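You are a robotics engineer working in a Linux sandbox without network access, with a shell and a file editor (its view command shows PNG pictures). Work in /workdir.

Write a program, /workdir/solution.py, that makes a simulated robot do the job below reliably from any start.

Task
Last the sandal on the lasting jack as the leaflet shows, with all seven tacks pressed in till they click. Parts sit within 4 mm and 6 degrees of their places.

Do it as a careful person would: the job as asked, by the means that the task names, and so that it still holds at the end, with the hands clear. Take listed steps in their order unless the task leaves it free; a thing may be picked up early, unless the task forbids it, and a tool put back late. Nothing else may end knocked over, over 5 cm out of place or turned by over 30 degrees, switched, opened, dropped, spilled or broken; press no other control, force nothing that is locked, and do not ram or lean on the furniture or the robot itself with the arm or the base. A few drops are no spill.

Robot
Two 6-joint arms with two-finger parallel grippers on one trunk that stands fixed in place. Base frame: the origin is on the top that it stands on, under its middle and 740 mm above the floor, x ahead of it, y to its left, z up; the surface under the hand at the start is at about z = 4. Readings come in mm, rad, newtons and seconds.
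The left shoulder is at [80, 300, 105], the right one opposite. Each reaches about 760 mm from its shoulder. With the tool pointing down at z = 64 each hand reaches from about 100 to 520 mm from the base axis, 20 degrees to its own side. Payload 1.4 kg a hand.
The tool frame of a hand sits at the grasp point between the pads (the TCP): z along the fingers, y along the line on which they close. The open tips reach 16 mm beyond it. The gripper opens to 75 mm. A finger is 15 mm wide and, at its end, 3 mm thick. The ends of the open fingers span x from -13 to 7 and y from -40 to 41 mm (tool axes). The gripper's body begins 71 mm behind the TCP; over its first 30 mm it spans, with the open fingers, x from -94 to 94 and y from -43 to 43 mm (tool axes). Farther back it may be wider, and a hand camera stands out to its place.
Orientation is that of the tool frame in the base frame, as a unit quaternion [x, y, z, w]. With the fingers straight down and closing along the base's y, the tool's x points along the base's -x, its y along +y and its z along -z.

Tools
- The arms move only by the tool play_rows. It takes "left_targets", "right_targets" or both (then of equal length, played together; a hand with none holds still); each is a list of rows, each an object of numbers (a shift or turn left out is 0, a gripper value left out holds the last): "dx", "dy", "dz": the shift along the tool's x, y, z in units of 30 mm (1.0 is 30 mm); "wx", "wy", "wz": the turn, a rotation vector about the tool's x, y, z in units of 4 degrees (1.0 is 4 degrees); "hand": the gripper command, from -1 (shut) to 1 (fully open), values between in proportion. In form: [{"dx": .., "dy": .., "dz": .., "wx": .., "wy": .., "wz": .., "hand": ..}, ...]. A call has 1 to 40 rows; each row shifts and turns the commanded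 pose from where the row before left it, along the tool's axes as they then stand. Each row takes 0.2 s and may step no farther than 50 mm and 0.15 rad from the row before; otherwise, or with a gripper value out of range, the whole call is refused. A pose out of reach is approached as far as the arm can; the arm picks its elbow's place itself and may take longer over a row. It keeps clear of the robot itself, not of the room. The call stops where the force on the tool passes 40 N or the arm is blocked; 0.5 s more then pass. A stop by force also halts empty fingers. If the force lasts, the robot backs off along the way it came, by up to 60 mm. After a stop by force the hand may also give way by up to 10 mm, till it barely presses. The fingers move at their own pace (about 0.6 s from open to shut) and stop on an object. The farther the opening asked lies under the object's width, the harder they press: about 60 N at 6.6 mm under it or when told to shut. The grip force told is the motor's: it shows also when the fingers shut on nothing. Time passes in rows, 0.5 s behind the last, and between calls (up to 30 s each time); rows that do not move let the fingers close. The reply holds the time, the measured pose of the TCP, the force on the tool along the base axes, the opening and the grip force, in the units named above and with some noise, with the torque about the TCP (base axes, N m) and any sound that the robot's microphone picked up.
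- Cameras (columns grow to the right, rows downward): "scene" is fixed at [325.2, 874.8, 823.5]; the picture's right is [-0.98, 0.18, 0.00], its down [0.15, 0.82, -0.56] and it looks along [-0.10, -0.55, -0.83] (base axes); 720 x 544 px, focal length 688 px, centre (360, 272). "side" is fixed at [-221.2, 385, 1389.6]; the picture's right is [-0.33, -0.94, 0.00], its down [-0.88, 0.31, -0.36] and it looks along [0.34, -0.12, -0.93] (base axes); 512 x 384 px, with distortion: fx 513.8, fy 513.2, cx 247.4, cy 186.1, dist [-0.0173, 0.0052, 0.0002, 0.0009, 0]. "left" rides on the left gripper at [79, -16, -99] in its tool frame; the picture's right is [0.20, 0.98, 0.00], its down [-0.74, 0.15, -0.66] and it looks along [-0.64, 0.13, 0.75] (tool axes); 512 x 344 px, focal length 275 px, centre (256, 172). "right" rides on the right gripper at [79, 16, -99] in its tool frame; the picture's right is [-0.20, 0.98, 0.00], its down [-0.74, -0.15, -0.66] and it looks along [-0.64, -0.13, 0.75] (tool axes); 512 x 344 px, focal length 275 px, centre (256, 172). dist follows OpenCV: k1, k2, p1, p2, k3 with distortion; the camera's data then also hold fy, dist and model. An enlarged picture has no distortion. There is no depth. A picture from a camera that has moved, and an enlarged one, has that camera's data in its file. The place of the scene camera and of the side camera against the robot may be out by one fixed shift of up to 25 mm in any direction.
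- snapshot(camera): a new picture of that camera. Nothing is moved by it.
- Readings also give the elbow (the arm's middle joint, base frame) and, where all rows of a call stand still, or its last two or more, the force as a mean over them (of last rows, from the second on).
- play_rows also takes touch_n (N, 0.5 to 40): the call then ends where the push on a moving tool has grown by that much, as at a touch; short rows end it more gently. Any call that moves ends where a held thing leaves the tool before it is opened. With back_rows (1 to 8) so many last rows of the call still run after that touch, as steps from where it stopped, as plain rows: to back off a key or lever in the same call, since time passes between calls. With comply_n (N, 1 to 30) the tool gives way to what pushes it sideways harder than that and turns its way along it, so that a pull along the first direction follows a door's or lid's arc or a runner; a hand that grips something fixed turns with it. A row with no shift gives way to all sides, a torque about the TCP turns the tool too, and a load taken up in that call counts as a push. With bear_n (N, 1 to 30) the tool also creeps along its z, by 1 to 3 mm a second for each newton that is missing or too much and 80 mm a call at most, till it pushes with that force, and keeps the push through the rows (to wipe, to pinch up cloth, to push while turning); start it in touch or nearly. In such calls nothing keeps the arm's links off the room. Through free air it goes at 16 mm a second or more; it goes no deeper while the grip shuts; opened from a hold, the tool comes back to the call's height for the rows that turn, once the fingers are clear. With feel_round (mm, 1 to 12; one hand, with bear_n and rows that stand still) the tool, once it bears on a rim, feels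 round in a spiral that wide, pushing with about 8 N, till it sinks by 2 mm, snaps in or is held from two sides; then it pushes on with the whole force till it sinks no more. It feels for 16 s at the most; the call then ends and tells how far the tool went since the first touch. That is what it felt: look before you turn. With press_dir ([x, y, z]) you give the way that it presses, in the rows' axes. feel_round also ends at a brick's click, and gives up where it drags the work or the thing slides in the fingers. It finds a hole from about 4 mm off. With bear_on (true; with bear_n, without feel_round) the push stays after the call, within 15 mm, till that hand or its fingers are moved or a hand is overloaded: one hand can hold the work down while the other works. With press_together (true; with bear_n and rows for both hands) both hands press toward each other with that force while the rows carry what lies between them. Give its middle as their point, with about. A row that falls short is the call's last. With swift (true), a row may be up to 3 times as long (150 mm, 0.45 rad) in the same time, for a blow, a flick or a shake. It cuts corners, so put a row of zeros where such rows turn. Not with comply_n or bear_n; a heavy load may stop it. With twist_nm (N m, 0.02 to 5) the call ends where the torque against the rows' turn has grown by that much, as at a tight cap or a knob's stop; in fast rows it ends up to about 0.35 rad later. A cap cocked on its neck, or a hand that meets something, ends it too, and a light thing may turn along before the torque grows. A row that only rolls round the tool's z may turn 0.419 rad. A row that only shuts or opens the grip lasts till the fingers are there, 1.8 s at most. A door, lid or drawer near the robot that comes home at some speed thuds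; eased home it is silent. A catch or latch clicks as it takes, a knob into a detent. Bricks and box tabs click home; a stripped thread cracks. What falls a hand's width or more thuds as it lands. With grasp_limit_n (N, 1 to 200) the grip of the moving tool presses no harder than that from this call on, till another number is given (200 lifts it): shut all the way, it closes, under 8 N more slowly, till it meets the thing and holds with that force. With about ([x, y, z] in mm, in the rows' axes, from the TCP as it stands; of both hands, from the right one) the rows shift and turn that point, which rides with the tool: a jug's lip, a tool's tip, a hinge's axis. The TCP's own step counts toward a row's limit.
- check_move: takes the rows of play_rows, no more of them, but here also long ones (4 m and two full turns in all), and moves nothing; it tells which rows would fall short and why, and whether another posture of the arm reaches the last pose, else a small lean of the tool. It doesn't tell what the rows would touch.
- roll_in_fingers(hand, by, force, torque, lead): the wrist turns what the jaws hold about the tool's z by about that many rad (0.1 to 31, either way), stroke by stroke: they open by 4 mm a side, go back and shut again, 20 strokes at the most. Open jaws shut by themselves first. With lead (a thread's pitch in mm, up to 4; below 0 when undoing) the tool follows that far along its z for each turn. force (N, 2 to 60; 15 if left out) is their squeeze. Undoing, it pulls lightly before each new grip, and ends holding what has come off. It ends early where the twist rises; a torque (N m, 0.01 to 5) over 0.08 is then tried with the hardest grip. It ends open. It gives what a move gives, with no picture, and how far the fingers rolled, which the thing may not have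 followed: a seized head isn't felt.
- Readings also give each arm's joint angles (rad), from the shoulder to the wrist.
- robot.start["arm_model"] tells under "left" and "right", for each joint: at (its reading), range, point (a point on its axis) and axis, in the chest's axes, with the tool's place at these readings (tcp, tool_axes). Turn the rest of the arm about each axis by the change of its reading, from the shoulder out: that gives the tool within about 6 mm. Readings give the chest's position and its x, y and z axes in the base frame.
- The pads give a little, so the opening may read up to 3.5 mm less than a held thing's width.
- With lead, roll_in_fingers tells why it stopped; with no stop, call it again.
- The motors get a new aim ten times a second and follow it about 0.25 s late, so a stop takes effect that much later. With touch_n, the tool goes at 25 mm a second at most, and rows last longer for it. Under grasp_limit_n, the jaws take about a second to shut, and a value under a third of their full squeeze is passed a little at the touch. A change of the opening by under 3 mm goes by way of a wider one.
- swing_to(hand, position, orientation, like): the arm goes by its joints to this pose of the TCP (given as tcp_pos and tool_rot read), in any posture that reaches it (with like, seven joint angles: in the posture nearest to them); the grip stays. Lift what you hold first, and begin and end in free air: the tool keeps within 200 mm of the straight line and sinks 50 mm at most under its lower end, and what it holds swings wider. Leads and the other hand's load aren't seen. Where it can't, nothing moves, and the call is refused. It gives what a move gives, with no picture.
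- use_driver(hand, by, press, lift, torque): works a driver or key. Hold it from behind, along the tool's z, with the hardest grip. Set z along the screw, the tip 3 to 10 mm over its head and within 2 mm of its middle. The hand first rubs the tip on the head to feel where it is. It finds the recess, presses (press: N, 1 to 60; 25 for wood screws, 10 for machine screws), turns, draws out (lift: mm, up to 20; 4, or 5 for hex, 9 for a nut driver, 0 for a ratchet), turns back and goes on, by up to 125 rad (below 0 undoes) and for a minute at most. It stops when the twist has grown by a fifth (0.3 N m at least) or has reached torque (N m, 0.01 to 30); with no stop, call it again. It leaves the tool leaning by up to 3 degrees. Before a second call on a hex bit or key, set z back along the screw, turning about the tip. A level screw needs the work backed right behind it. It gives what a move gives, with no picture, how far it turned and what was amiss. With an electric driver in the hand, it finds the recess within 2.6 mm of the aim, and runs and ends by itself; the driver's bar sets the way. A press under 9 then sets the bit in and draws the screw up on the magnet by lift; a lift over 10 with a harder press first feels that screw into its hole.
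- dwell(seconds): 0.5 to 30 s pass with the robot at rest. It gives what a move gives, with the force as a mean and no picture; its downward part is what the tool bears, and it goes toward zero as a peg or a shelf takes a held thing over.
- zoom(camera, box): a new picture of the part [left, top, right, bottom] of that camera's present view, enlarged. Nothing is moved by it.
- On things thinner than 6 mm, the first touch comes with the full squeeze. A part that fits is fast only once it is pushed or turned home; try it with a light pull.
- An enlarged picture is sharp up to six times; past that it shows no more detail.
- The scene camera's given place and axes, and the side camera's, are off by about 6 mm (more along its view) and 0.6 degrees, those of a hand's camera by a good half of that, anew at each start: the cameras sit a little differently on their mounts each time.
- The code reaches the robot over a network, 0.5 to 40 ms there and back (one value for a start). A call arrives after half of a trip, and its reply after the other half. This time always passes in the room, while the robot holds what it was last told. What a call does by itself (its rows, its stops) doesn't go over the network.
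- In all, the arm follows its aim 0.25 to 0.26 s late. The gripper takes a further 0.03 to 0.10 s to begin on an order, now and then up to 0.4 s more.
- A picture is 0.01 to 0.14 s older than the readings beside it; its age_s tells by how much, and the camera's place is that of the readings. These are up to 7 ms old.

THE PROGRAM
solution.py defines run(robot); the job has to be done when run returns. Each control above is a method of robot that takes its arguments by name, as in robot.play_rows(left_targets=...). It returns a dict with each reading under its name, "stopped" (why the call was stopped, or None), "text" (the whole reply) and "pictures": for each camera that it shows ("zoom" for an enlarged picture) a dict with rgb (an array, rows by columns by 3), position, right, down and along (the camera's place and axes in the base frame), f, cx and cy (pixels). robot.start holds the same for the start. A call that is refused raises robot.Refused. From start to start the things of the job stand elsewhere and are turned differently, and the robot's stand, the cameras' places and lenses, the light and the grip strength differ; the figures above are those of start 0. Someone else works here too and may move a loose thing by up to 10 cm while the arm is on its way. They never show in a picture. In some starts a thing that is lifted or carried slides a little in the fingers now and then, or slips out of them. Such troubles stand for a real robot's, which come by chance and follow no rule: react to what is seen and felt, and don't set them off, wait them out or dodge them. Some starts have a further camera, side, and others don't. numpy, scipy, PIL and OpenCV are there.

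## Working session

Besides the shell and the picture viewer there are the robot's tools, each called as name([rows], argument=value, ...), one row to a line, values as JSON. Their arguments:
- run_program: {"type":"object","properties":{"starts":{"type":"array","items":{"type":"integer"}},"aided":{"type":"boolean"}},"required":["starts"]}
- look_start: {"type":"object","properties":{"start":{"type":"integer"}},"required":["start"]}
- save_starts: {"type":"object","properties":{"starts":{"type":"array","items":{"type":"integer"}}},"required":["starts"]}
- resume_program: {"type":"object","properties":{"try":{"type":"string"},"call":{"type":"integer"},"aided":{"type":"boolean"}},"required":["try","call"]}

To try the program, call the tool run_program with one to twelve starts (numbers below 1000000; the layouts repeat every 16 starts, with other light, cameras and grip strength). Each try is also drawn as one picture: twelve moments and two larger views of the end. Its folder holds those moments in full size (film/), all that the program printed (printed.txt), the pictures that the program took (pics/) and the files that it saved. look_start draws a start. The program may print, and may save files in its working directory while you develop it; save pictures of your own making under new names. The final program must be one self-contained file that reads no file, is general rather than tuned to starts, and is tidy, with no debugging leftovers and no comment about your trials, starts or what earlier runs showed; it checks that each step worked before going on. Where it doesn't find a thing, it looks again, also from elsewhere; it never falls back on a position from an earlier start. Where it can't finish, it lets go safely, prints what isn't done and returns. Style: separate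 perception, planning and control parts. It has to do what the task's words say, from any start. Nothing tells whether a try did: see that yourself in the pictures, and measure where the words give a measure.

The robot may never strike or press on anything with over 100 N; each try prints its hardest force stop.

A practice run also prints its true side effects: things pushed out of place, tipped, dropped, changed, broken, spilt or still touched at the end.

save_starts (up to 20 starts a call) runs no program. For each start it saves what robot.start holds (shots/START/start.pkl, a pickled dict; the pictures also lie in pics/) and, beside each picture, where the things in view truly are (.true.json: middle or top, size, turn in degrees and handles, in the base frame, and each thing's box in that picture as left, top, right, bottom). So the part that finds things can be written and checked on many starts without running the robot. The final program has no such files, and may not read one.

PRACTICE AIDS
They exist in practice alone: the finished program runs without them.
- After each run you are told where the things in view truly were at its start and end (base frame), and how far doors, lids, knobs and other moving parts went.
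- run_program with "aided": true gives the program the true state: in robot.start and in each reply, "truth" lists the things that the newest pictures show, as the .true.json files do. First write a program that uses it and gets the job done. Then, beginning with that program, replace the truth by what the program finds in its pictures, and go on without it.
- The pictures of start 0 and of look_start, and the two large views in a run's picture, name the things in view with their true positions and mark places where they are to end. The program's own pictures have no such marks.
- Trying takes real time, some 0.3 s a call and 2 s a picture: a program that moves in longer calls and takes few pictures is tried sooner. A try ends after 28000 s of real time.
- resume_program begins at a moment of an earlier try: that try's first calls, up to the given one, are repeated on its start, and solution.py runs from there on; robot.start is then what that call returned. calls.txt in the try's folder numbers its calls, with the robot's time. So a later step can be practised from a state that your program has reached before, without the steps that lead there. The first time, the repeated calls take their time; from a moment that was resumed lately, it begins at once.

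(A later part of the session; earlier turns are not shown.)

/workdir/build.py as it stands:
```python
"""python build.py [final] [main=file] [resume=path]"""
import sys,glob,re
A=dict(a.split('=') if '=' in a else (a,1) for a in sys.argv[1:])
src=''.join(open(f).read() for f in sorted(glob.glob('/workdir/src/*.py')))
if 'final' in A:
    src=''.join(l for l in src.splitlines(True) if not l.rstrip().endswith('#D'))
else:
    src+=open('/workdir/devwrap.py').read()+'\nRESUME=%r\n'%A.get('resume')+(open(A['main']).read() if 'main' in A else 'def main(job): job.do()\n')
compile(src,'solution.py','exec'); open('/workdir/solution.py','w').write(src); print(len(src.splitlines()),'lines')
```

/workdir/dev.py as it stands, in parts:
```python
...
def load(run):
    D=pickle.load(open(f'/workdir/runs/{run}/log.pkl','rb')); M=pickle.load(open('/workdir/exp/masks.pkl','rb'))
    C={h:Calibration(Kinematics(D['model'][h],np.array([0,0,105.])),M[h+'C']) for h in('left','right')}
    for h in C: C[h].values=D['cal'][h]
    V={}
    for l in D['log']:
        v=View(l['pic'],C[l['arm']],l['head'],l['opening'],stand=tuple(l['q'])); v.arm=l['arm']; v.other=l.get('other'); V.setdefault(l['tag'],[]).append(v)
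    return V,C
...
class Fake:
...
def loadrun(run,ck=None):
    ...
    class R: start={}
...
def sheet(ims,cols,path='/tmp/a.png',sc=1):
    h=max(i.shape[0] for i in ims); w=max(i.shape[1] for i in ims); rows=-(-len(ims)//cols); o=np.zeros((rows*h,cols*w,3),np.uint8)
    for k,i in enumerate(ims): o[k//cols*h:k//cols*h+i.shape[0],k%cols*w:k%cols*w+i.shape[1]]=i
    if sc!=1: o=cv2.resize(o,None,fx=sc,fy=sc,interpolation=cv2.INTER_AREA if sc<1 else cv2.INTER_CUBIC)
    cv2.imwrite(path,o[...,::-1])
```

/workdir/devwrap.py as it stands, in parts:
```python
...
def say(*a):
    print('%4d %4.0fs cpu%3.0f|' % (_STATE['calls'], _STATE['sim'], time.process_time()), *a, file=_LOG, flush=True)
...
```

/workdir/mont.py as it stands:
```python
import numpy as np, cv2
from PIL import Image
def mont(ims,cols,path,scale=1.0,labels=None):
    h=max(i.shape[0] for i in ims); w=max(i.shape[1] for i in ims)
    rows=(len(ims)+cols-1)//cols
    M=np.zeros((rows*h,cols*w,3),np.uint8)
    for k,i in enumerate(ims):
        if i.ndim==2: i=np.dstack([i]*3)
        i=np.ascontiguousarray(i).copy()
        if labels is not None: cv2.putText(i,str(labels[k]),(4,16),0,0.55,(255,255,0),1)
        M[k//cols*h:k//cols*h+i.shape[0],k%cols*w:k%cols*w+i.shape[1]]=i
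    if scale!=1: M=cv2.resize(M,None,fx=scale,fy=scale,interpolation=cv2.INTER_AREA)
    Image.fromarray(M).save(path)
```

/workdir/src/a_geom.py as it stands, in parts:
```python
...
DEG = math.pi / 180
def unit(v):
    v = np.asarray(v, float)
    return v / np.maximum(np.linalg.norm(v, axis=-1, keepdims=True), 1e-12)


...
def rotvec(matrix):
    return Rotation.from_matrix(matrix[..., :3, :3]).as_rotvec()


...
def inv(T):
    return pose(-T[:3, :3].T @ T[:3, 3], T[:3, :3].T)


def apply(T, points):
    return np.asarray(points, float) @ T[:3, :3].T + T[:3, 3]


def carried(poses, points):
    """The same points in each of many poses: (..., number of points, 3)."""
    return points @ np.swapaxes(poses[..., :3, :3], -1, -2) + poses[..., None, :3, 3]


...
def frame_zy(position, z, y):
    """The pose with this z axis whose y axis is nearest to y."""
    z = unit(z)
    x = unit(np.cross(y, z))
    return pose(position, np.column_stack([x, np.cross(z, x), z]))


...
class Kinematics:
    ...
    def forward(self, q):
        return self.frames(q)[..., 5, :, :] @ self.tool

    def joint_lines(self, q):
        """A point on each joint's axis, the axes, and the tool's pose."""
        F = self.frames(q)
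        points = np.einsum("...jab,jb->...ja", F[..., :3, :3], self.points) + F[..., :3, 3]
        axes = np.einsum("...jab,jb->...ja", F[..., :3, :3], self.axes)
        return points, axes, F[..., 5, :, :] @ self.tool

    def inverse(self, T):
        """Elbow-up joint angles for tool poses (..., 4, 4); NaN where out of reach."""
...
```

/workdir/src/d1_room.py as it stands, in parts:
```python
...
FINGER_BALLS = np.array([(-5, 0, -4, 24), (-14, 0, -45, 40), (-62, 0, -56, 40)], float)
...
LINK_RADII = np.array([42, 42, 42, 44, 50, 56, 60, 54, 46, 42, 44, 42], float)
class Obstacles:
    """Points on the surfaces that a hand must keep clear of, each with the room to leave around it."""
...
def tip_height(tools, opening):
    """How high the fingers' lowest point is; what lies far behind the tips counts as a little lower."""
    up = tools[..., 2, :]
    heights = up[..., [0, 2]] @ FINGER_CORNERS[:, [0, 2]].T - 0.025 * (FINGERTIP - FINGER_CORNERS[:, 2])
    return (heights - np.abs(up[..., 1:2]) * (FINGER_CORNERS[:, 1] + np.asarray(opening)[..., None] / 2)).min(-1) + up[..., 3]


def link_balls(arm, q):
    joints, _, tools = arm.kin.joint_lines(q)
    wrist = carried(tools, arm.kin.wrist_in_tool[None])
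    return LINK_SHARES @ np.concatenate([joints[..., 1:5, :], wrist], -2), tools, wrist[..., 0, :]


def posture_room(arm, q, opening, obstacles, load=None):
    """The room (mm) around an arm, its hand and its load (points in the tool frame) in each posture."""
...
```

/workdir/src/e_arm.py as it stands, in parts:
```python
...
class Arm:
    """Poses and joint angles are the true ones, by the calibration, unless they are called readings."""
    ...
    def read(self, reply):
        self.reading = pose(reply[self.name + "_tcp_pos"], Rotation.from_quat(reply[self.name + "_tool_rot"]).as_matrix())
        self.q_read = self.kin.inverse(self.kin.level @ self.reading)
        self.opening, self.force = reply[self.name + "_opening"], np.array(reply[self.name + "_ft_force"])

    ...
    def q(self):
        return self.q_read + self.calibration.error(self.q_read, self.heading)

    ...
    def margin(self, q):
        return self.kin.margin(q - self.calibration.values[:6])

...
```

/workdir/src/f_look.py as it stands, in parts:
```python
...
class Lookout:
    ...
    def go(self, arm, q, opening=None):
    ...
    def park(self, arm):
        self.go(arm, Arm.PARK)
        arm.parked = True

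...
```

resume_program(try="022_start2", call=45)

```text
start 2: the program ran to its end; ended at 235 s after 97 calls; force stops 0; side effects: none; picture: runs/030_start2/film.png
truly, at the start (base frame, mm): flat-soled last middle [423.0, 127.0, 56.0], turned -90.0 degrees; punched insole middle [413.0, -143.0, 15.0], turned -90.0 degrees; short shank middle [499.0, -163.0, 1.0], turned -156.0 degrees; pink vamp strap middle [367.0, 88.0, 17.0], turned 22.0 degrees; glitter toe band middle [125.0, -108.0, 16.0], turned 66.0 degrees; gold heel piece middle [145.0, 32.0, 14.0], turned -105.0 degrees; lasting tack middle [346.0, -87.0, 6.0], turned 18.0 degrees; lasting tack middle [210.0, -99.0, 6.0], turned 26.0 degrees; lasting tack middle [181.0, 302.0, 6.0], turned -167.0 degrees; lasting tack middle [510.0, 169.0, 6.0], turned -107.0 degrees; lasting tack middle [518.0, -29.0, 6.0], turned 117.0 degrees; lasting tack middle [189.0, 106.0, 6.0], turned 90.0 degrees; lasting tack middle [332.0, 315.0, 6.0], turned -172.0 degrees; jewel stud middle [438.0, -394.0, 22.0], turned 0.0 degrees; bent shank middle [258.0, -372.0, 35.0], turned 0.0 degrees; tall silver strap middle [470.0, -462.0, 34.0], turned 0.0 degrees
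truly, at the end (base frame, mm): flat-soled last middle [423.0, 127.0, 56.0], turned -90.0 degrees; punched insole middle [413.0, -143.0, 15.0], turned -90.0 degrees; short shank middle [499.0, -163.0, 1.0], turned -156.0 degrees; pink vamp strap middle [367.0, 88.0, 17.0], turned 22.0 degrees; glitter toe band middle [125.0, -108.0, 16.0], turned 66.0 degrees; gold heel piece middle [145.0, 32.0, 14.0], turned -105.0 degrees; lasting tack middle [346.0, -87.0, 6.0], turned 18.0 degrees; lasting tack middle [210.0, -99.0, 6.0], turned 26.0 degrees; lasting tack middle [181.0, 302.0, 6.0], turned -167.0 degrees; lasting tack middle [510.0, 169.0, 6.0], turned -107.0 degrees; lasting tack middle [518.0, -29.0, 6.0], turned 117.0 degrees; lasting tack middle [189.0, 106.0, 6.0], turned 90.0 degrees; lasting tack middle [332.0, 315.0, 6.0], turned -172.0 degrees; tall silver strap middle [470.0, -462.0, 34.0], turned 0.0 degrees; padded heel pin middle [498.0, -546.0, 33.0], turned 0.0 degrees; jewel stud middle [438.0, -394.0, 22.0], turned 0.0 degrees
```

```bash
cd /workdir; ./lg "" 20
```

```text
/workdir/runs/030_start2
 56 126s| tilt 0 0 [0 0 -1] [5, 2.3, 2.1, 1.8, 1.7] [0.3 -0.5 11.4] [-1 26 29 -42 -8 5]
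 65 137s| tilt 25 0 [-0.42 0 -0.91] [5.5, 2.3, 2.2, 2.1, 1.7] [-6 0.1 15.2] [-1 30 34 -53 -20 -4]
 77 151s| tilt 32 10 [-0.53 0 -0.85] [5.5, 2.1, 3, 2.1, 1.7] [-6.9 -0.7 14.8] [0 22 38 -46 -10 6]
 88 166s| tilt 38 280 [-0.62 0 -0.79] [4.2, 2.4, 1.9, 2.1, 1.9] [-2.3 3 12.5] [6 26 32 -51 16 -7]
 98 178s| tilt 45 290 [-0.71 0 -0.71] [5.5, 2.1, 1.6, 1.4, 1.2] [-4.6 4 12.4] [6 31 26 -45 16 -10]
 107 189s| tilt 52 290 [-0.79 0 -0.62] [6.2, 1.8, 1.3, 1.1, 0.8] [-3.9 4.3 10.8] [11 32 23 -45 10 -3]
 116 204s| tilt -25 20 [0.42 0 -0.91] [4.6, 4.4, 4.2, 4, 3.9] [1.8 1.7 9.7] [5 27 28 -48 -3 -3]
 128 219s| tilt -38 120 [0.62 0 -0.79] [5.6, 3.2, 2.6, 2.5, 2.4] [-3.8 3.6 18.3] [6 43 30 -57 -5 -20]
 140 233s| tilt -48 120 [0.74 0 -0.67] [6.4, 5.7, 5.4, 4.7, 4.3] [-3.5 3.6 22.5] [6 43 41 -83 17 -24]
 142 235s| CHECKPOINT end
 142 235s| real 51.430909633636475
```

```bash
cd /workdir; ls runs/030_start2/pics | head -30; python - <<'E'
from dev import *
ims=[cv2.imread(f)[...,::-1] for f in sorted(glob.glob('runs/030_start2/pics/*.png'))][-9:]
sheet([(255*(i/255.)**0.7).astype(np.uint8) for i in ims],3,sc=0.8)
E
```

```text
058_zoom.json
058_zoom.png
072_zoom.json
072_zoom.png
083_zoom.json
083_zoom.png
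096_zoom.json
096_zoom.png
109_zoom.json
109_zoom.png
120_zoom.json
120_zoom.png
130_zoom.json
130_zoom.png
140_zoom.json
140_zoom.png
153_zoom.json
153_zoom.png
167_zoom.json
167_zoom.png
```

View /tmp/a.png

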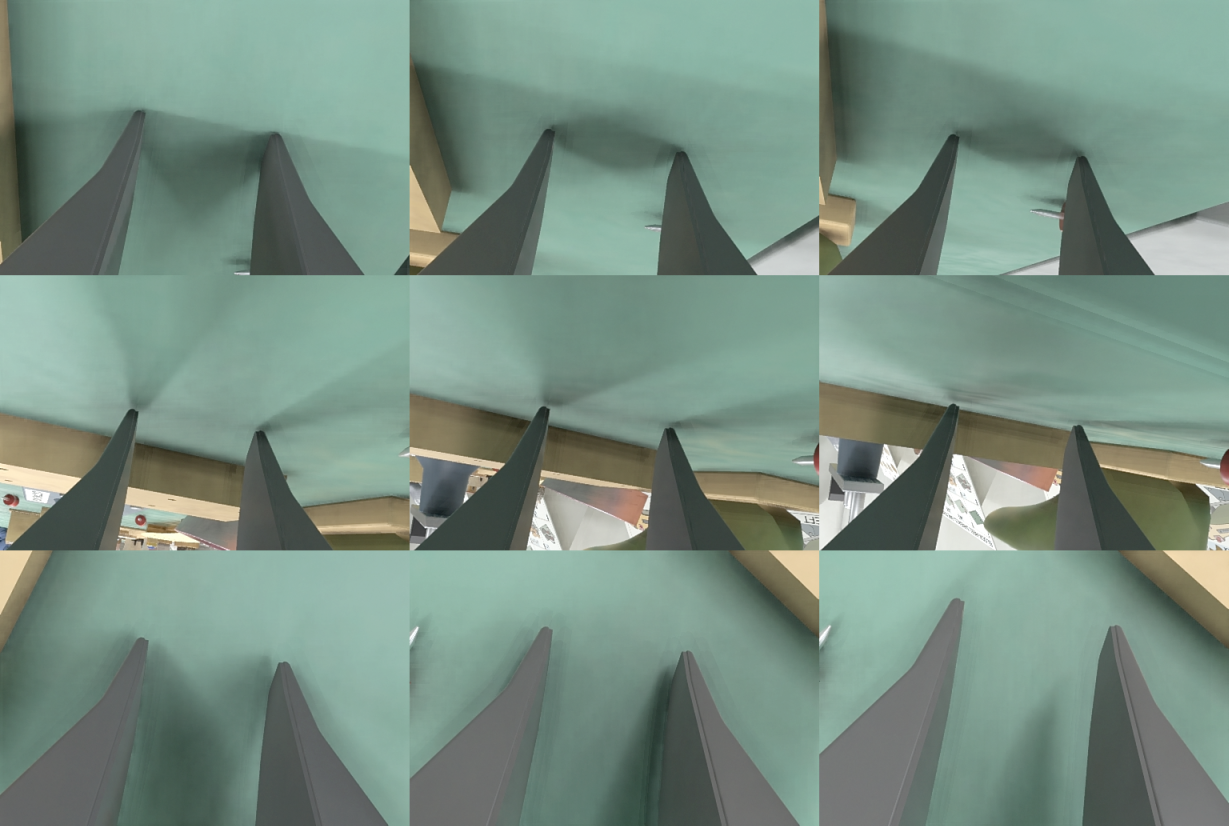

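```bash
cd /workdir; grep -n "FINGER_SECTIONS\|FINGER_CORNERS\|FINGERTIP" src/*.py | cut -c1-110; cat > exp/m5.py <<'E'
def main(job):
    rng=np.random.default_rng(0); out=[]
    for arm,s in zip(job.arms,(1,-1)):
        job.go(arm,arm.kin.inverse(frame_zy(np.array([230,130*s,200.]),-Z,Y)))
        n=0
        while n<(150 if s>0 else 40):
            p=rng.uniform([30,-60,15],[260,330,200])*[1,s,1]
            z=unit(rng.normal(size=3)*[.6,.6,0]-Z); y=unit(np.cross(z,rng.normal(size=3)))
            T=frame_zy(p,z,y); q=arm.kin.inverse(T)
            if not arm.kin.margin(q)>0.05 or tip_height(T,75)<2: continue
            room=posture_room(arm,q[None],75,Obstacles(job.scene.robot))[0]
            if room<-15: continue
            step=inv(arm.command)@T; v=np.r_[step[:3,3]/30,rotvec(step)/(4*DEG)]
            try: r=job.robot.check_move(**{arm.name+'_targets':[dict(zip(("dx","dy","dz","wx","wy","wz"),map(float,v)))]})
            except Exception as e: say('ref',e); n+=1; continue
            out.append((arm.name,q,room,r['text'])); n+=1
        job.park(arm)
    pickle.dump(out,open('chk.pkl','wb'))
E
python build.py main=exp/m5.py resume=/workdir/runs/022_start2/ck/0045.pkl
```

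```text
src/b1_parts.py:115:FINGER_SECTIONS = np.array([    # z, the rear and front x, the inner y, the outer y at the
src/b1_parts.py:120:FINGER_CORNERS = np.array([(x, y, z) for z, rear, front, inner, _, outer in FINGER_SECTION
src/b1_parts.py:122:FINGERTIP, OPEN = 14.1, 75.0
src/b1_parts.py:130:                for z, rear, front, inner, at_rear, at_front in FINGER_SECTIONS]).moved(po
src/b2_grasps.py:21:        middle = R @ [0.5, 0, min(10, FINGERTIP - reach / 2)]
src/b2_grasps.py:22:        ahead = ((FINGER_CORNERS[:16] * [1, 0, 1] @ R.T - middle) @ approach).max()
src/d1_room.py:48:        rear, front, inner, outer = (np.interp(-z, -FINGER_SECTIONS[:, 0], FINGER_SECTIONS[:
src/d1_room.py:49:        beyond = np.maximum.reduce([z - FINGERTIP, -76 - z, 0.76 * (rear - x), x - front, in
src/d1_room.py:50:        return min((beyond - self.slack[near] - 0.025 * np.maximum(FINGERTIP - z, 0)).min(),
src/d1_room.py:65:    heights = up[..., [0, 2]] @ FINGER_CORNERS[:, [0, 2]].T - 0.025 * (FINGERTIP - FINGER_CO
src/d1_room.py:66:    return (heights - np.abs(up[..., 1:2]) * (FINGER_CORNERS[:, 1] + np.asarray(opening)[...
src/d2_transfer.py:108:        rear, front, inner = (np.interp(-z, -FINGER_SECTIONS[:, 0], FINGER_SECTIONS[:, 
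src/d2_transfer.py:109:        between = (z < FINGERTIP) & (x > rear) & (x < front) & (np.abs(y) < grasp.width
2837 lines
```

resume_program(try="022_start2", call=45)

```text
start 2: the program ran to its end; ended at 109 s after 0 calls; force stops 0; side effects: none; picture: runs/031_start2/film.png
truly, at the start (base frame, mm): flat-soled last middle [423.0, 127.0, 56.0], turned -90.0 degrees; punched insole middle [413.0, -143.0, 15.0], turned -90.0 degrees; short shank middle [499.0, -163.0, 1.0], turned -156.0 degrees; pink vamp strap middle [367.0, 88.0, 17.0], turned 22.0 degrees; glitter toe band middle [125.0, -108.0, 16.0], turned 66.0 degrees; gold heel piece middle [145.0, 32.0, 14.0], turned -105.0 degrees; lasting tack middle [346.0, -87.0, 6.0], turned 18.0 degrees; lasting tack middle [210.0, -99.0, 6.0], turned 26.0 degrees; lasting tack middle [181.0, 302.0, 6.0], turned -167.0 degrees; lasting tack middle [510.0, 169.0, 6.0], turned -107.0 degrees; lasting tack middle [518.0, -29.0, 6.0], turned 117.0 degrees; lasting tack middle [189.0, 106.0, 6.0], turned 90.0 degrees; lasting tack middle [332.0, 315.0, 6.0], turned -172.0 degrees; jewel stud middle [438.0, -394.0, 22.0], turned 0.0 degrees; bent shank middle [258.0, -372.0, 35.0], turned 0.0 degrees; tall silver strap middle [470.0, -462.0, 34.0], turned 0.0 degrees
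truly, at the end (base frame, mm): flat-soled last middle [423.0, 127.0, 56.0], turned -90.0 degrees; punched insole middle [413.0, -143.0, 15.0], turned -90.0 degrees; short shank middle [499.0, -163.0, 1.0], turned -156.0 degrees; pink vamp strap middle [367.0, 88.0, 17.0], turned 22.0 degrees; glitter toe band middle [125.0, -108.0, 16.0], turned 66.0 degrees; gold heel piece middle [145.0, 32.0, 14.0], turned -105.0 degrees; lasting tack middle [346.0, -87.0, 6.0], turned 18.0 degrees; lasting tack middle [210.0, -99.0, 6.0], turned 26.0 degrees; lasting tack middle [181.0, 302.0, 6.0], turned -167.0 degrees; lasting tack middle [510.0, 169.0, 6.0], turned -107.0 degrees; lasting tack middle [518.0, -29.0, 6.0], turned 117.0 degrees; lasting tack middle [189.0, 106.0, 6.0], turned 90.0 degrees; lasting tack middle [332.0, 315.0, 6.0], turned -172.0 degrees; tall silver strap middle [470.0, -462.0, 34.0], turned 0.0 degrees; padded heel pin middle [498.0, -546.0, 33.0], turned 0.0 degrees; jewel stud middle [438.0, -394.0, 22.0], turned 0.0 degrees
Traceback (most recent call last):
  File "solution.py", line 2811, in run
    main(job)
    ~~~~^^^^^
  File "solution.py", line 2823, in main
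    job.go(arm,arm.kin.inverse(frame_zy(np.array([230,130*s,200.]),-Z,Y)))
    ~~~~~~^^^^^^^^^^^^^^^^^^^^^^^^^^^^^^^^^^^^^^^^^^^^^^^^^^^^^^^^^^^^^^^^
  File "solution.py", line 2259, in go
    raise Trouble(f"the {arm.name} arm cannot reach that far")
<run_path>.Trouble: the left arm cannot reach that far
```

```bash
cd /workdir; ./lg "" 5; python - <<'E'
import pickle,re,collections
o=pickle.load(open('runs/031_start2/chk.pkl','rb'))
c=collections.Counter(re.sub(r'[-\d.]+','#',t) for _,_,_,t in o)
for k,v in c.most_common(12): print(v,k[:400])
E
```

```text
/workdir/runs/031_start2
 45 0s| Traceback (most recent call last):
<run_path>.Trouble: the left arm cannot reach that far

 45 0s| CHECKPOINT end
 45 0s| real 0.15577125549316406Traceback (most recent call last):
  File "<stdin>", line 2, in <module>
FileNotFoundError: [Errno 2] No such file or directory: 'runs/031_start2/chk.pkl'
```

```bash
cd /workdir; sed -i 's/job.go(arm,arm.kin.inverse(frame_zy(np.array(\[230,130\*s,200.\]),-Z,Y)))/job.go(arm,np.array([-0.7*s,0.1,1.5,1.2,1.57,0]))/' exp/m5.py; python build.py main=exp/m5.py resume=/workdir/runs/022_start2/ck/0045.pkl; python - <<'E'
from dev import *
job=loadrun('022_start2','0045'); job=job[0] if isinstance(job,tuple) else job
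for a,s in zip(job.arms,(1,-1)): q=np.array([-0.7*s,0.1,1.5,1.2,1.57,0]); print(a.margin(q),a.kin.forward(q)[:3,3],a.kin.forward(q)[:3,2], a.kin.forward(Arm.PARK)[:3,3])
E
```

```text
2837 lines
0.3044100791201043 [312.43 512.66 182.36] [ 0.27  0.22 -0.94] [404.72 487.84 229.73]
0.35415452731053 [312.24 -87.19 178.6 ] [ 0.26  0.22 -0.94] [ 404.65 -490.7   223.55]
```

```bash
cd /workdir; sed -i 's/np.array(\[-0.7\*s,0.1,1.5,1.2,1.57,0\])/np.array([0.7,0.0,1.4,1.2,1.57,0])/' exp/m5.py; python build.py main=exp/m5.py resume=/workdir/runs/022_start2/ck/0045.pkl
```

```text
2837 lines
```

resume_program(try="022_start2", call=45)

```text
start 2: the program ran to its end; ended at 126 s after 194 calls; force stops 0; side effects: none; picture: runs/032_start2/film.png
truly, at the start (base frame, mm): flat-soled last middle [423.0, 127.0, 56.0], turned -90.0 degrees; punched insole middle [413.0, -143.0, 15.0], turned -90.0 degrees; short shank middle [499.0, -163.0, 1.0], turned -156.0 degrees; pink vamp strap middle [367.0, 88.0, 17.0], turned 22.0 degrees; glitter toe band middle [125.0, -108.0, 16.0], turned 66.0 degrees; gold heel piece middle [145.0, 32.0, 14.0], turned -105.0 degrees; lasting tack middle [346.0, -87.0, 6.0], turned 18.0 degrees; lasting tack middle [210.0, -99.0, 6.0], turned 26.0 degrees; lasting tack middle [181.0, 302.0, 6.0], turned -167.0 degrees; lasting tack middle [510.0, 169.0, 6.0], turned -107.0 degrees; lasting tack middle [518.0, -29.0, 6.0], turned 117.0 degrees; lasting tack middle [189.0, 106.0, 6.0], turned 90.0 degrees; lasting tack middle [332.0, 315.0, 6.0], turned -172.0 degrees; jewel stud middle [438.0, -394.0, 22.0], turned 0.0 degrees; bent shank middle [258.0, -372.0, 35.0], turned 0.0 degrees; tall silver strap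 middle [470.0, -462.0, 34.0], turned 0.0 degrees
truly, at the end (base frame, mm): flat-soled last middle [423.0, 127.0, 56.0], turned -90.0 degrees; punched insole middle [413.0, -143.0, 15.0], turned -90.0 degrees; short shank middle [499.0, -163.0, 1.0], turned -156.0 degrees; pink vamp strap middle [367.0, 88.0, 17.0], turned 22.0 degrees; glitter toe band middle [125.0, -108.0, 16.0], turned 66.0 degrees; gold heel piece middle [145.0, 32.0, 14.0], turned -105.0 degrees; lasting tack middle [346.0, -87.0, 6.0], turned 18.0 degrees; lasting tack middle [210.0, -99.0, 6.0], turned 26.0 degrees; lasting tack middle [181.0, 302.0, 6.0], turned -167.0 degrees; lasting tack middle [510.0, 169.0, 6.0], turned -107.0 degrees; lasting tack middle [518.0, -29.0, 6.0], turned 117.0 degrees; lasting tack middle [189.0, 106.0, 6.0], turned 90.0 degrees; lasting tack middle [332.0, 315.0, 6.0], turned -172.0 degrees; tall silver strap middle [470.0, -462.0, 34.0], turned 0.0 degrees; padded heel pin middle [498.0, -546.0, 33.0], turned 0.0 degrees; jewel stud middle [438.0, -394.0, 22.0], turned 0.0 degrees
```

```bash
cd /workdir; ./lg "" 5; python - <<'E'
import pickle,re,collections
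o=pickle.load(open('runs/032_start2/chk.pkl','rb'))
c=collections.Counter(re.sub(r'[-\d.]+','#',t) for _,_,_,t in o)
for k,v in c.most_common(12): print(v,k[:400])
E
```

```text
/workdir/runs/032_start2
 239 126s| CHECKPOINT end
 239 126s| real 20.317370414733887
173 every row is in reach
9 left hand would fall short: row # (row #: the arm would meet the robot's body; short by # mm and # rad; no clear posture reaches the last pose from here; it does with the tool turned by [#, #, #] rad about the base axes)
5 left hand would fall short: row # (row #: the arm would meet the robot's body; short by # mm and # rad; no clear posture reaches the last pose from here)
2 left hand would fall short: row # (row #: joint # at its end (# is at the shoulder); short by # mm and # rad; no clear posture reaches the last pose from here; it does with the tool turned by [#, #, #] rad about the base axes)
1 left hand would fall short: row # (row #: joint # at its end (# is at the shoulder); short by # mm and # rad; another posture of the arm reaches the last pose)
```

```bash
cd /workdir; python - <<'E'
from dev import *
import re
o=pickle.load(open('runs/032_start2/chk.pkl','rb'))
job=loadrun('022_start2','0045'); job=job[0] if isinstance(job,tuple) else job
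A={a.name:a for a in job.arms}
rows=[]
for name,q,room,t in o:
    a=A[name]; links,T,w=link_balls(a,q); P,_,_=a.kin.joint_lines(q)
    balls=apply(T,a.balls[:,:3])
    m=re.search(r'short by ([\d.]+)',t)
    rows.append((np.linalg.norm(w[:2]),name[0],round(room),w.round(),T[:3,3].round(),P[4].round(),P[3].round(),round(np.linalg.norm(balls[:,:2],axis=1).min()),round(np.linalg.norm((w-a.kin.base)[:2])),m and m.group(1),'body' in t))
for r in sorted(rows,key=lambda r:r[0])[:24]: print(round(r[0]),*r[1:])
print()
for r in sorted(rows,key=lambda r:r[0])[24:]:
    if r[-1]: print(round(r[0]),*r[1:])
S=pickle.load(open('runs/028_start2/ck/0227.pkl','rb')); a=A['left']; q=S['arms'][0]['q_read']; links,T,w=link_balls(a,q); print(w,T[:3,3],a.kin.joint_lines(q)[0].round())
E
```

```text
79 l -4 [ 71.  33. 216.] [180. -30.  99.] [ 73.  -2. 235.] [ 69.  69. 281.] 68 268 None False
96 r 20 [ 95. -15. 270.] [145.  48. 118.] [ 99.  16. 295.] [ 88. -61. 328.] 81 287 None False
98 l 1 [ 73.  65. 321.] [133.  -4. 175.] [ 75.  34. 345.] [ 69. 111. 379.] 69 235 None False
99 l 7 [ 90. -42. 286.] [111. -23. 116.] [ 94. -81. 292.] [ 88. -31. 359.] 78 343 None False
102 r -4 [ 99.  27. 196.] [147. -84.  74.] [103.  63. 179.] [102.  58. 263.] 89 329 None False
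103 l -3 [ 73.  72. 314.] [133. -38. 196.] [ 74.  51. 347.] [ 68. 135. 353.] 59 228 None False
103 l -14 [103.   2. 318.] [171.   9. 160.] [109. -37. 323.] [101.  10. 391.] 39 302 None False
107 l -8 [105.  18. 250.] [189. -24. 106.] [111. -16. 269.] [ 99.  53. 315.] 55 286 None False
107 l -12 [-13. 106. 164.] [121. 135.  61.] [-24.  78. 139.] [-30.  62. 221.] 95 207 121.0 False
113 l 12 [105.  42. 155.] [ 74. 167.  40.] [111.  11. 131.] [112.  -0. 215.] 114 262 None False
114 l 20 [ 96.  61. 275.] [195.  -6. 150.] [101.  29. 298.] [ 89. 104. 334.] 91 242 None False
125 r 10 [105.  69. 216.] [156.  44.  53.] [109. 108. 212.] [105.  75. 289.] 82 371 None False
126 r -11 [126.   1. 273.] [ 80.  34. 111.] [135.  38. 284.] [121. -20. 344.] 60 308 None False
127 l 20 [ 93.  86. 216.] [154.  41.  61.] [ 98.  53. 238.] [ 86. 127. 277.] 98 217 None False
129 l 20 [118.  54. 353.] [145.  18. 187.] [126.  20. 372.] [108.  88. 418.] 107 253 None False
133 l 6 [-42. 126. 237.] [ 66.  94. 107.] [-62.  92. 241.] [-38. 134. 310.] 60 201 None False
135 l 8 [ 68. 117. 248.] [111.  37. 101.] [ 69.  85. 271.] [ 65. 161. 307.] 88 183 None False
136 l 14 [ 66. 119. 259.] [ 50. 106.  88.] [ 67.  82. 272.] [ 64. 143. 329.] 69 181 None False
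138 r 7 [ -37. -132.  277.] [ 73. -92. 151.] [-56. -98. 284.] [ -32. -144.  350.] 61 194 None False
142 l 20 [142.  -3. 252.] [178. -39.  87.] [153. -41. 258.] [138.   8. 325.] 126 314 None False
143 l 20 [100. 102. 182.] [243. 103.  86.] [108.  65. 193.] [ 95. 121. 253.] 145 202 None False
143 l -14 [-49. 135. 298.] [ 51.  72. 173.] [-70. 101. 301.] [-47. 139. 372.] 57 198 None False
145 r 20 [134. -55. 197.] [ 197. -173.   89.] [144. -21. 179.] [143. -23. 263.] 149 256 None False
148 l 20 [148.  -4. 270.] [159.  74. 117.] [160. -41. 263.] [152. -17. 343.] 128 317 None False

185 l 0 [ 32. 183. 196.] [ 42. 158.  26.] [ 24. 145. 204.] [ 35. 196. 269.] 143 121 60.0 True
186 l 10 [ 72. 171. 178.] [58. 76. 36.] [ 74. 145. 207.] [ 66. 226. 228.] 100 129 38.0 True
187 l -14 [-93. 162. 165.] [ 41. 230.  81.] [-114.  144.  137.] [-132.  128.  218.] 161 206 63.0 True
189 l 20 [ 74. 174. 178.] [176. 134.  45.] [ 79. 137. 191.] [ 71. 198. 248.] 143 127 12.0 True
208 l 15 [175. 111. 154.] [ 48. 148.  46.] [194.  81. 137.] [192.  83. 221.] 143 222 8.0 True
215 l -12 [ 79. 200. 200.] [184. 293. 101.] [ 87. 163. 190.] [ 82. 182. 272.] 219 101 22.0 True
219 l 2 [ 96. 196. 256.] [ 72. 194.  86.] [110. 159. 257.] [ 95. 198. 330.] 173 110 21.0 True
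251 l -9 [ 94. 233. 146.] [213. 170.  39.] [108. 206. 171.] [ 71. 274. 203.] 195 75 19.0 True
267 l 1 [145. 223. 182.] [196. 321.  49.] [175. 198. 181.] [145. 222. 255.] 268 115 12.0 True
273 l -14 [ 83. 260. 268.] [214. 265. 156.] [103. 230. 284.] [ 65. 286. 335.] 247 46 9.0 True
304 l 4 [149. 265. 214.] [200. 287.  51.] [184. 251. 223.] [131. 270. 285.] 231 95 19.0 True
344 l -4 [116. 324. 214.] [199. 330.  64.] [148. 338. 232.] [ 85. 310. 280.] 317 61 47.0 True
357 l -7 [174. 311. 232.] [237. 265.  78.] [206. 315. 255.] [130. 306. 291.] 281 114 15.0 True
422 l -7 [121. 404. 204.] [113. 330.  49.] [141. 437. 198.] [127. 414. 277.] 286 121 100.0 True
[-54.78 155.07 127.66] [72.43 95.61 28.2 ] [[ 59. 300.  63.]
 [ 47. 284. 104.]
 [ 54. 294. 368.]
 [-63. 146. 201.]
 [-79. 124. 121.]
 [-34. 145. 101.]]
```

```bash
cd /workdir; python - <<'E'
from dev import *
import re
o=pickle.load(open('runs/032_start2/chk.pkl','rb'))
job=loadrun('022_start2','0045'); job=job[0] if isinstance(job,tuple) else job
A={a.name:a for a in job.arms}
S=pickle.load(open('runs/028_start2/ck/0227.pkl','rb')); o.append(('left',S['arms'][0]['q_read'],0,'short by 0 body'))
rows=[]
for name,q,room,t in o:
    a=A[name]; links,T,w=link_balls(a,q); P,_,_=a.kin.joint_lines(q)
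    outer=np.r_[a.balls, FINGER_BALLS+[0,0,0,75/4]]
    B=apply(T,outer[:,:3]); B=np.r_[B,links[-3:]]; R=np.r_[outer[:,3],LINK_RADII[-3:]]
    own=np.linalg.norm(B-np.c_[np.tile(a.kin.base[:2],(len(B),1)),B[:,2].clip(0,130)],axis=1)-R
    up=(np.linalg.norm(B[:,None]-links[None,:5],axis=2)-R[:,None]).min(1)
    tr=np.linalg.norm(B[:,:2],axis=1)-R
    m=re.search(r'short by ([\d.]+)',t)
    if 'joint' in t: continue
    rows.append((round(np.linalg.norm((w-a.kin.base)[:2])),name[0],round(room),'own',round(own.min()),own.argmin(),'upper',round(up.min()),up.argmin(),'trunk',round(tr.min()),tr.argmin(),q.round(1),m and m.group(1)))
for r in sorted(rows,key=lambda r:r[0])[:26]: print(*r)
print()
for r in sorted(rows,key=lambda r:r[0])[26:]:
    if r[-1] or r[4]<75 or abs(r[-2][0])>1.9: print(*r)
print(A['left'].kin.ranges if hasattr(A['left'].kin,'ranges') else vars(A['left'].kin).keys())
E
```

```text
46 l -14 own 39 18 upper 56 18 trunk 206 21 [ 1.  -1.1  2.5  1.3  2.  -1.9] 9.0
48 l -12 own 78 6 upper 96 19 trunk 167 18 [ 0.7 -1.3  2.6  0.9  1.4 -1.3] None
61 l -4 own 53 18 upper 69 18 trunk 252 19 [-0.4 -1.1  2.7  1.1  1.7  1.6] 47.0
65 l 5 own 71 15 upper 85 19 trunk 92 16 [ 2.2 -1.2  2.7  0.9  1.8 -1.2] None
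68 l 6 own 30 17 upper 42 17 trunk 133 18 [ 1.7 -1.   2.4  1.3  1.8  0.6] None
70 l 10 own 66 17 upper 78 17 trunk 127 18 [ 2.2 -1.   2.5  1.2  1.9 -1.1] None
75 l -9 own 34 20 upper 33 19 trunk 163 18 [ 1.1 -1.2  3.   0.6  1.8 -2. ] 19.0
75 l 10 own 59 9 upper 78 9 trunk 89 18 [ 1.5 -1.1  2.7  0.8  1.2 -0.8] None
84 l 20 own 132 6 upper 123 19 trunk 117 18 [ 1.2 -1.   2.4  0.9  1.6 -1.4] None
95 l 4 own 69 17 upper 80 8 trunk 211 9 [ 0.4 -0.8  2.6  1.1  2.1  1.5] 19.0
99 l 20 own 73 9 upper 72 9 trunk 229 9 [ 0.5 -0.7  2.2  1.4  2.2  0.7] None
101 l -12 own 42 6 upper 41 9 trunk 135 21 [ 1.4 -0.6  2.6  1.4  2.3 -0.3] 22.0
102 l 20 own 78 17 upper 83 17 trunk 277 9 [-0.5 -0.7  2.2  1.4  1.6  1.1] None
103 l 20 own 133 17 upper 138 17 trunk 80 16 [ 1.  -0.8  2.2  1.1  1.   0.8] None
106 r 20 own 76 11 upper 79 19 trunk 259 9 [-0.8 -0.9  2.7  0.8  0.8  0.5] None
107 l 20 own 91 9 upper 76 9 trunk 212 17 [ 0.6 -0.7  2.1  1.3  1.5  0.1] None
108 r 20 own 71 9 upper 75 9 trunk 222 9 [-0.3 -0.8  2.6  0.9  1.   0.4] None
109 l 20 own 124 17 upper 129 19 trunk 144 9 [ 0.7 -0.8  2.4  1.   1.9  1.2] None
110 l 2 own 48 17 upper 52 17 trunk 146 21 [ 1.2 -0.7  2.4  1.4  1.7  1.3] 21.0
114 l -7 own 41 9 upper 50 9 trunk 261 9 [-0.1 -0.9  2.6  0.8  1.3  0.1] 15.0
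115 l 1 own 64 17 upper 73 6 trunk 222 20 [ 0.7 -0.6  2.7  1.1  2.  -1. ] 12.0
118 l 9 own 109 18 upper 109 19 trunk 72 16 [ 2.1 -0.8  2.5  1.   2.3  1.7] None
120 l 20 own 118 18 upper 114 19 trunk 113 9 [ 0.7 -0.8  2.5  0.9  1.4  1.8] None
121 l -7 own 18 17 upper 32 17 trunk 266 9 [-1.  -0.5  2.6  1.3  1.5  0.3] 100.0
121 l 0 own 78 17 upper 91 6 trunk 95 21 [ 1.8 -0.7  2.6  1.   1.4 -1.3] 60.0
124 l 20 own 145 17 upper 145 17 trunk 249 9 [ 0.  -0.6  2.   1.3  1.8  1.2] None

124 r 12 own 53 17 upper 48 9 trunk 96 21 [ 1.6 -0.6  2.2  1.4  1.6  0.2] None
127 l 20 own 95 15 upper 81 19 trunk 109 21 [ 1.4 -0.7  2.7  0.7  1.9 -1.7] 12.0
129 l 10 own 71 19 upper 60 19 trunk 35 18 [ 1.5 -0.8  2.9  0.3  1.3 -0.4] 38.0
130 l 20 own 57 9 upper 56 9 trunk 112 18 [ 1.2 -0.7  2.3  1.1  1.5  0. ] None
134 l 20 own 63 9 upper 65 9 trunk 49 18 [ 1.6 -0.7  2.3  0.9  1.6  0.1] None
139 l 20 own 71 9 upper 85 9 trunk 114 21 [ 1.4 -0.7  2.6  0.7  2.   0.3] None
139 l 20 own 68 17 upper 67 17 trunk 83 21 [ 1.6 -0.6  2.3  1.4  1.9  0.7] None
140 l 20 own 71 9 upper 74 9 trunk 222 9 [ 0.6 -0.7  2.4  1.   2.   0.5] None
145 l 20 own 100 18 upper 99 6 trunk 89 18 [ 2.2 -0.4  2.6  1.   2.3 -1.1] None
150 l -2 own 154 18 upper 129 19 trunk 27 17 [ 2.  -0.7  2.4  0.9  2.  -1.9] None
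174 l 16 own 77 17 upper 52 9 trunk 69 18 [ 2.1 -0.4  2.2  1.4  1.9  0.4] None
181 l 14 own 64 9 upper 57 9 trunk 25 18 [ 1.5 -0.5  2.3  1.   1.4 -0.1] None
182 l 18 own 68 9 upper 66 9 trunk 271 9 [-0.  -0.4  2.5  0.8  1.4  0.2] None
185 l 0 own 125 18 upper 102 19 trunk 59 17 [ 2.2 -0.1  2.6  0.8  2.2 -1.2] 0
188 l 12 own 61 9 upper 56 9 trunk 102 18 [ 1.3 -0.4  2.4  0.9  1.7 -0.3] None
194 r 7 own 86 9 upper 77 9 trunk 11 18 [ 2.1 -0.4  2.2  1.2  2.4  0.4] None
196 l 17 own 70 9 upper 53 9 trunk 227 17 [ 0.4 -0.3  2.2  1.2  1.2 -0.4] None
198 l -14 own 170 17 upper 154 19 trunk 21 18 [ 2.1 -0.3  2.1  1.3  2.6  1.3] None
199 r 6 own 67 9 upper 42 9 trunk 245 19 [ 0.6 -0.2  2.3  1.3  1.7 -0.2] None
201 l 6 own 76 9 upper 66 9 trunk 6 18 [ 2.1 -0.3  2.3  1.   2.4  0.3] None
206 l -14 own 34 16 upper 22 9 trunk 136 18 [ 2.4  0.1  2.3  1.5  1.8 -0.2] 63.0
222 l 15 own 106 17 upper 86 9 trunk 102 17 [1.  0.1 2.3 1.2 1.1 0.3] 8.0
dict_keys(['at', 'low', 'high', 'points', 'axes', 'tool', 'base', 'level', 'wrist_in_tool', 'ahead', 'shoulder', 'lengths', 'slopes'])
```

```bash
cd /workdir; cat > exp/m5.py <<'E'
def main(job):
    rng=np.random.default_rng(1); arm=job.arms[0]; Ts=[]
    obs=Obstacles(job.scene.robot)
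    while len(Ts)<1000:
        p=rng.uniform([20,-20,12],[260,400,110])
        z=unit(rng.normal(size=3)*[.5,.5,0]-Z); y=unit(np.cross(z,rng.normal(size=3))*[1,1,0.3])
        T=frame_zy(p,z,unit(y-z*(y@z))); q=arm.kin.inverse(T)
        if not arm.kin.margin(q)>0.05 or tip_height(T,40)<1: continue
        room=posture_room(arm,q[None],40,obs)[0]
        if room>-8 and (q[2]>2.2 or p[0]<110): Ts.append((T,q,room))
    out=[]
    for q0,n in (([0.7,0.0,1.4,1.2,1.57,0],1000),([1.0,-0.5,1.9,1.2,1.57,0.5],300)):
        job.go(arm,np.array(q0),40); res=[]
        for T,q,room in Ts[:n]:
            step=inv(arm.command)@T; v=np.r_[step[:3,3]/30,rotvec(step)/(4*DEG)]
            res.append(job.robot.check_move(**{arm.name+'_targets':[dict(zip(("dx","dy","dz","wx","wy","wz"),map(float,v)))]})['text'])
        out.append(res)
    pickle.dump((Ts,out),open('chk.pkl','wb'))
E
python build.py main=exp/m5.py resume=/workdir/runs/022_start2/ck/0045.pkl
```

```text
2837 lines
```

resume_program(try="022_start2", call=45)

```text
start 2: the program ran to its end; ended at 128 s after 1302 calls; force stops 0; side effects: none; picture: runs/033_start2/film.png
truly, at the start (base frame, mm): flat-soled last middle [423.0, 127.0, 56.0], turned -90.0 degrees; punched insole middle [413.0, -143.0, 15.0], turned -90.0 degrees; short shank middle [499.0, -163.0, 1.0], turned -156.0 degrees; pink vamp strap middle [367.0, 88.0, 17.0], turned 22.0 degrees; glitter toe band middle [125.0, -108.0, 16.0], turned 66.0 degrees; gold heel piece middle [145.0, 32.0, 14.0], turned -105.0 degrees; lasting tack middle [346.0, -87.0, 6.0], turned 18.0 degrees; lasting tack middle [210.0, -99.0, 6.0], turned 26.0 degrees; lasting tack middle [181.0, 302.0, 6.0], turned -167.0 degrees; lasting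 tack middle [510.0, 169.0, 6.0], turned -107.0 degrees; lasting tack middle [518.0, -29.0, 6.0], turned 117.0 degrees; lasting tack middle [189.0, 106.0, 6.0], turned 90.0 degrees; lasting tack middle [332.0, 315.0, 6.0], turned -172.0 degrees; jewel stud middle [438.0, -394.0, 22.0], turned 0.0 degrees; bent shank middle [258.0, -372.0, 35.0], turned 0.0 degrees; tall silver strap middle [470.0, -462.0, 34.0], turned 0.0 degrees
truly, at the end (base frame, mm): flat-soled last middle [423.0, 127.0, 56.0], turned -90.0 degrees; punched insole middle [413.0, -143.0, 15.0], turned -90.0 degrees; short shank middle [499.0, -163.0, 1.0], turned -156.0 degrees; pink vamp strap middle [367.0, 88.0, 17.0], turned 22.0 degrees; glitter toe band middle [125.0, -108.0, 16.0], turned 66.0 degrees; gold heel piece middle [145.0, 32.0, 14.0], turned -105.0 degrees; lasting tack middle [346.0, -87.0, 6.0], turned 18.0 degrees; lasting tack middle [210.0, -99.0, 6.0], turned 26.0 degrees; lasting tack middle [181.0, 302.0, 6.0], turned -167.0 degrees; lasting tack middle [510.0, 169.0, 6.0], turned -107.0 degrees; lasting tack middle [518.0, -29.0, 6.0], turned 117.0 degrees; lasting tack middle [189.0, 106.0, 6.0], turned 90.0 degrees; lasting tack middle [332.0, 315.0, 6.0], turned -172.0 degrees; tall silver strap middle [470.0, -462.0, 34.0], turned 0.0 degrees; padded heel pin middle [498.0, -546.0, 33.0], turned 0.0 degrees; jewel stud middle [438.0, -394.0, 22.0], turned 0.0 degrees
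```

```bash
cd /workdir; ./lg "" 3; python - <<'E'
import pickle,re,collections
Ts,out=pickle.load(open('runs/033_start2/chk.pkl','rb'))
def k(t): return ('ok' if 'every' in t else 'body' if 'body' in t else 'joint' if 'joint' in t else t[:60])+('+other' if 'another' in t else '')
print(collections.Counter(map(k,out[0]))); print(collections.Counter((k(a),k(b)) for a,b in zip(*out)))
E
```

```text
/workdir/runs/033_start2
1347 126s| CHECKPOINT end
1347 126s| real 112.78857493400574
Counter({'ok': 750, 'body': 193, 'joint+other': 29, 'joint': 20, 'body+other': 8})
Counter({('ok', 'ok'): 211, ('body', 'body'): 54, ('ok', 'body+other'): 12, ('joint+other', 'joint+other'): 6, ('ok', 'joint+other'): 5, ('ok', 'body'): 3, ('body', 'joint'): 3, ('joint', 'body'): 2, ('body+other', 'body+other'): 2, ('joint', 'joint'): 1, ('body', 'ok'): 1})
```

```bash
cd /workdir; cat > /tmp/chk.py <<'E'
from dev import *
import re
Ts,out=pickle.load(open('runs/033_start2/chk.pkl','rb'))
job=loadrun('022_start2','0045'); job=job[0] if isinstance(job,tuple) else job
a=job.arms[0]
keep=[i for i,t in enumerate(out[0]) if 'every' in t or ('body' in t and 'another' not in t)]
q=np.array([Ts[i][1] for i in keep]); bad=np.array(['body' in out[0][i] for i in keep]); room=np.array([Ts[i][2] for i in keep])
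short=np.array([float(m.group(1)) if (m:=re.search(r'short by ([\d.]+)',out[0][i])) else 0 for i in keep])
P,_,T=a.kin.joint_lines(q); links,_,w=link_balls(a,q)
pts={'tcp':T[:,:3,3],'wrist':w,'j4':P[:,3],'j5':P[:,4],'elbow':P[:,2],'fore':(P[:,2]+P[:,3])/2}
for n,p in dict(cam=(85,16,-105),rear=(-90,0,-70),body=(0,0,-85),motor=(-44,0,-130),back=(0,0,-150),fing=(0,0,-40)).items(): pts[n]=carried(T,np.array([p],float))[:,0]
def seg(p,A,B):
    d=B-A; t=(((p-A)*d).sum(-1)/(d*d).sum(-1)).clip(0,1); return np.linalg.norm(p-A-t[...,None]*d,axis=-1)
F={'q%d'%k:q[:,k] for k in range(6)}; F['room']=room
b=a.kin.base
for n,p in pts.items():
    F[n+'-trunk']=np.linalg.norm(p[:,:2],axis=1); F[n+'-baseaxis']=np.linalg.norm(p[:,:2]-b[:2],axis=1); F[n+'-basecol']=seg(p,b*[1,1,0],b*[1,1,0]+[0,0,105.])
    if n not in('elbow',): F[n+'-upper']=seg(p,P[:,1],P[:,2]); F[n+'-shoulder']=np.linalg.norm(p-P[:,1],axis=1)
    F[n+'-bar']=seg(p,np.array([0,0,105.]),np.array([80,300,105.])); F[n+'-bar2']=seg(p,np.array([60,-300,0.]),np.array([60,300,0.]))
    F[n+'-x']=p[:,0]; F[n+'-z']=p[:,2]
E
python - <<'E'
exec(open('/tmp/chk.py').read())
alive=np.ones(len(q),bool); print(bad.sum(),len(bad))
for it in range(7):
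    best=[]
    for n,f in F.items():
        for s in (1,-1):
            o=np.argsort(s*f[alive]); g=np.cumsum(np.where(bad[alive][o],1,-1.5)); k=g.argmax()
            best.append((g[k],n,s,f[alive][o][k],bad[alive][o][:k+1].sum(),k+1))
    best.sort(reverse=True); print([(b[1],b[2],round(b[3],2),int(b[4]),int(b[5])) for b in best[:3]])
    _,n,s,th,_,_=best[0]; alive&=s*F[n]>s*th
print('left',bad[alive].sum(),alive.sum())
E
```

```text
193 943
[('fing-basecol', 1, np.float64(100.74), 74, 83), ('body-upper', 1, np.float64(101.35), 108, 140), ('fing-baseaxis', 1, np.float64(97.11), 67, 72)]
[('rear-upper', 1, np.float64(94.17), 17, 21), ('rear-shoulder', 1, np.float64(94.17), 17, 21), ('body-bar2', 1, np.float64(105.93), 12, 14)]
[('body-bar2', 1, np.float64(105.93), 11, 13), ('wrist-bar', 1, np.float64(81.87), 18, 25), ('motor-upper', 1, np.float64(82.87), 6, 6)]
[('j5-bar', 1, np.float64(67.03), 6, 7), ('fing-x', 1, np.float64(13.55), 6, 7), ('q0', -1, np.float64(2.29), 7, 9)]
[('fing-x', 1, np.float64(13.55), 6, 7), ('q0', -1, np.float64(2.29), 7, 9), ('motor-upper', 1, np.float64(82.87), 4, 4)]
[('motor-upper', 1, np.float64(82.87), 4, 4), ('motor-shoulder', 1, np.float64(82.87), 4, 4), ('motor-basecol', 1, np.float64(100.54), 4, 4)]
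[('body-upper', 1, np.float64(79.16), 4, 4), ('body-shoulder', 1, np.float64(79.16), 4, 4), ('q0', 1, np.float64(-1.5), 3, 3)]
left 71 804
```

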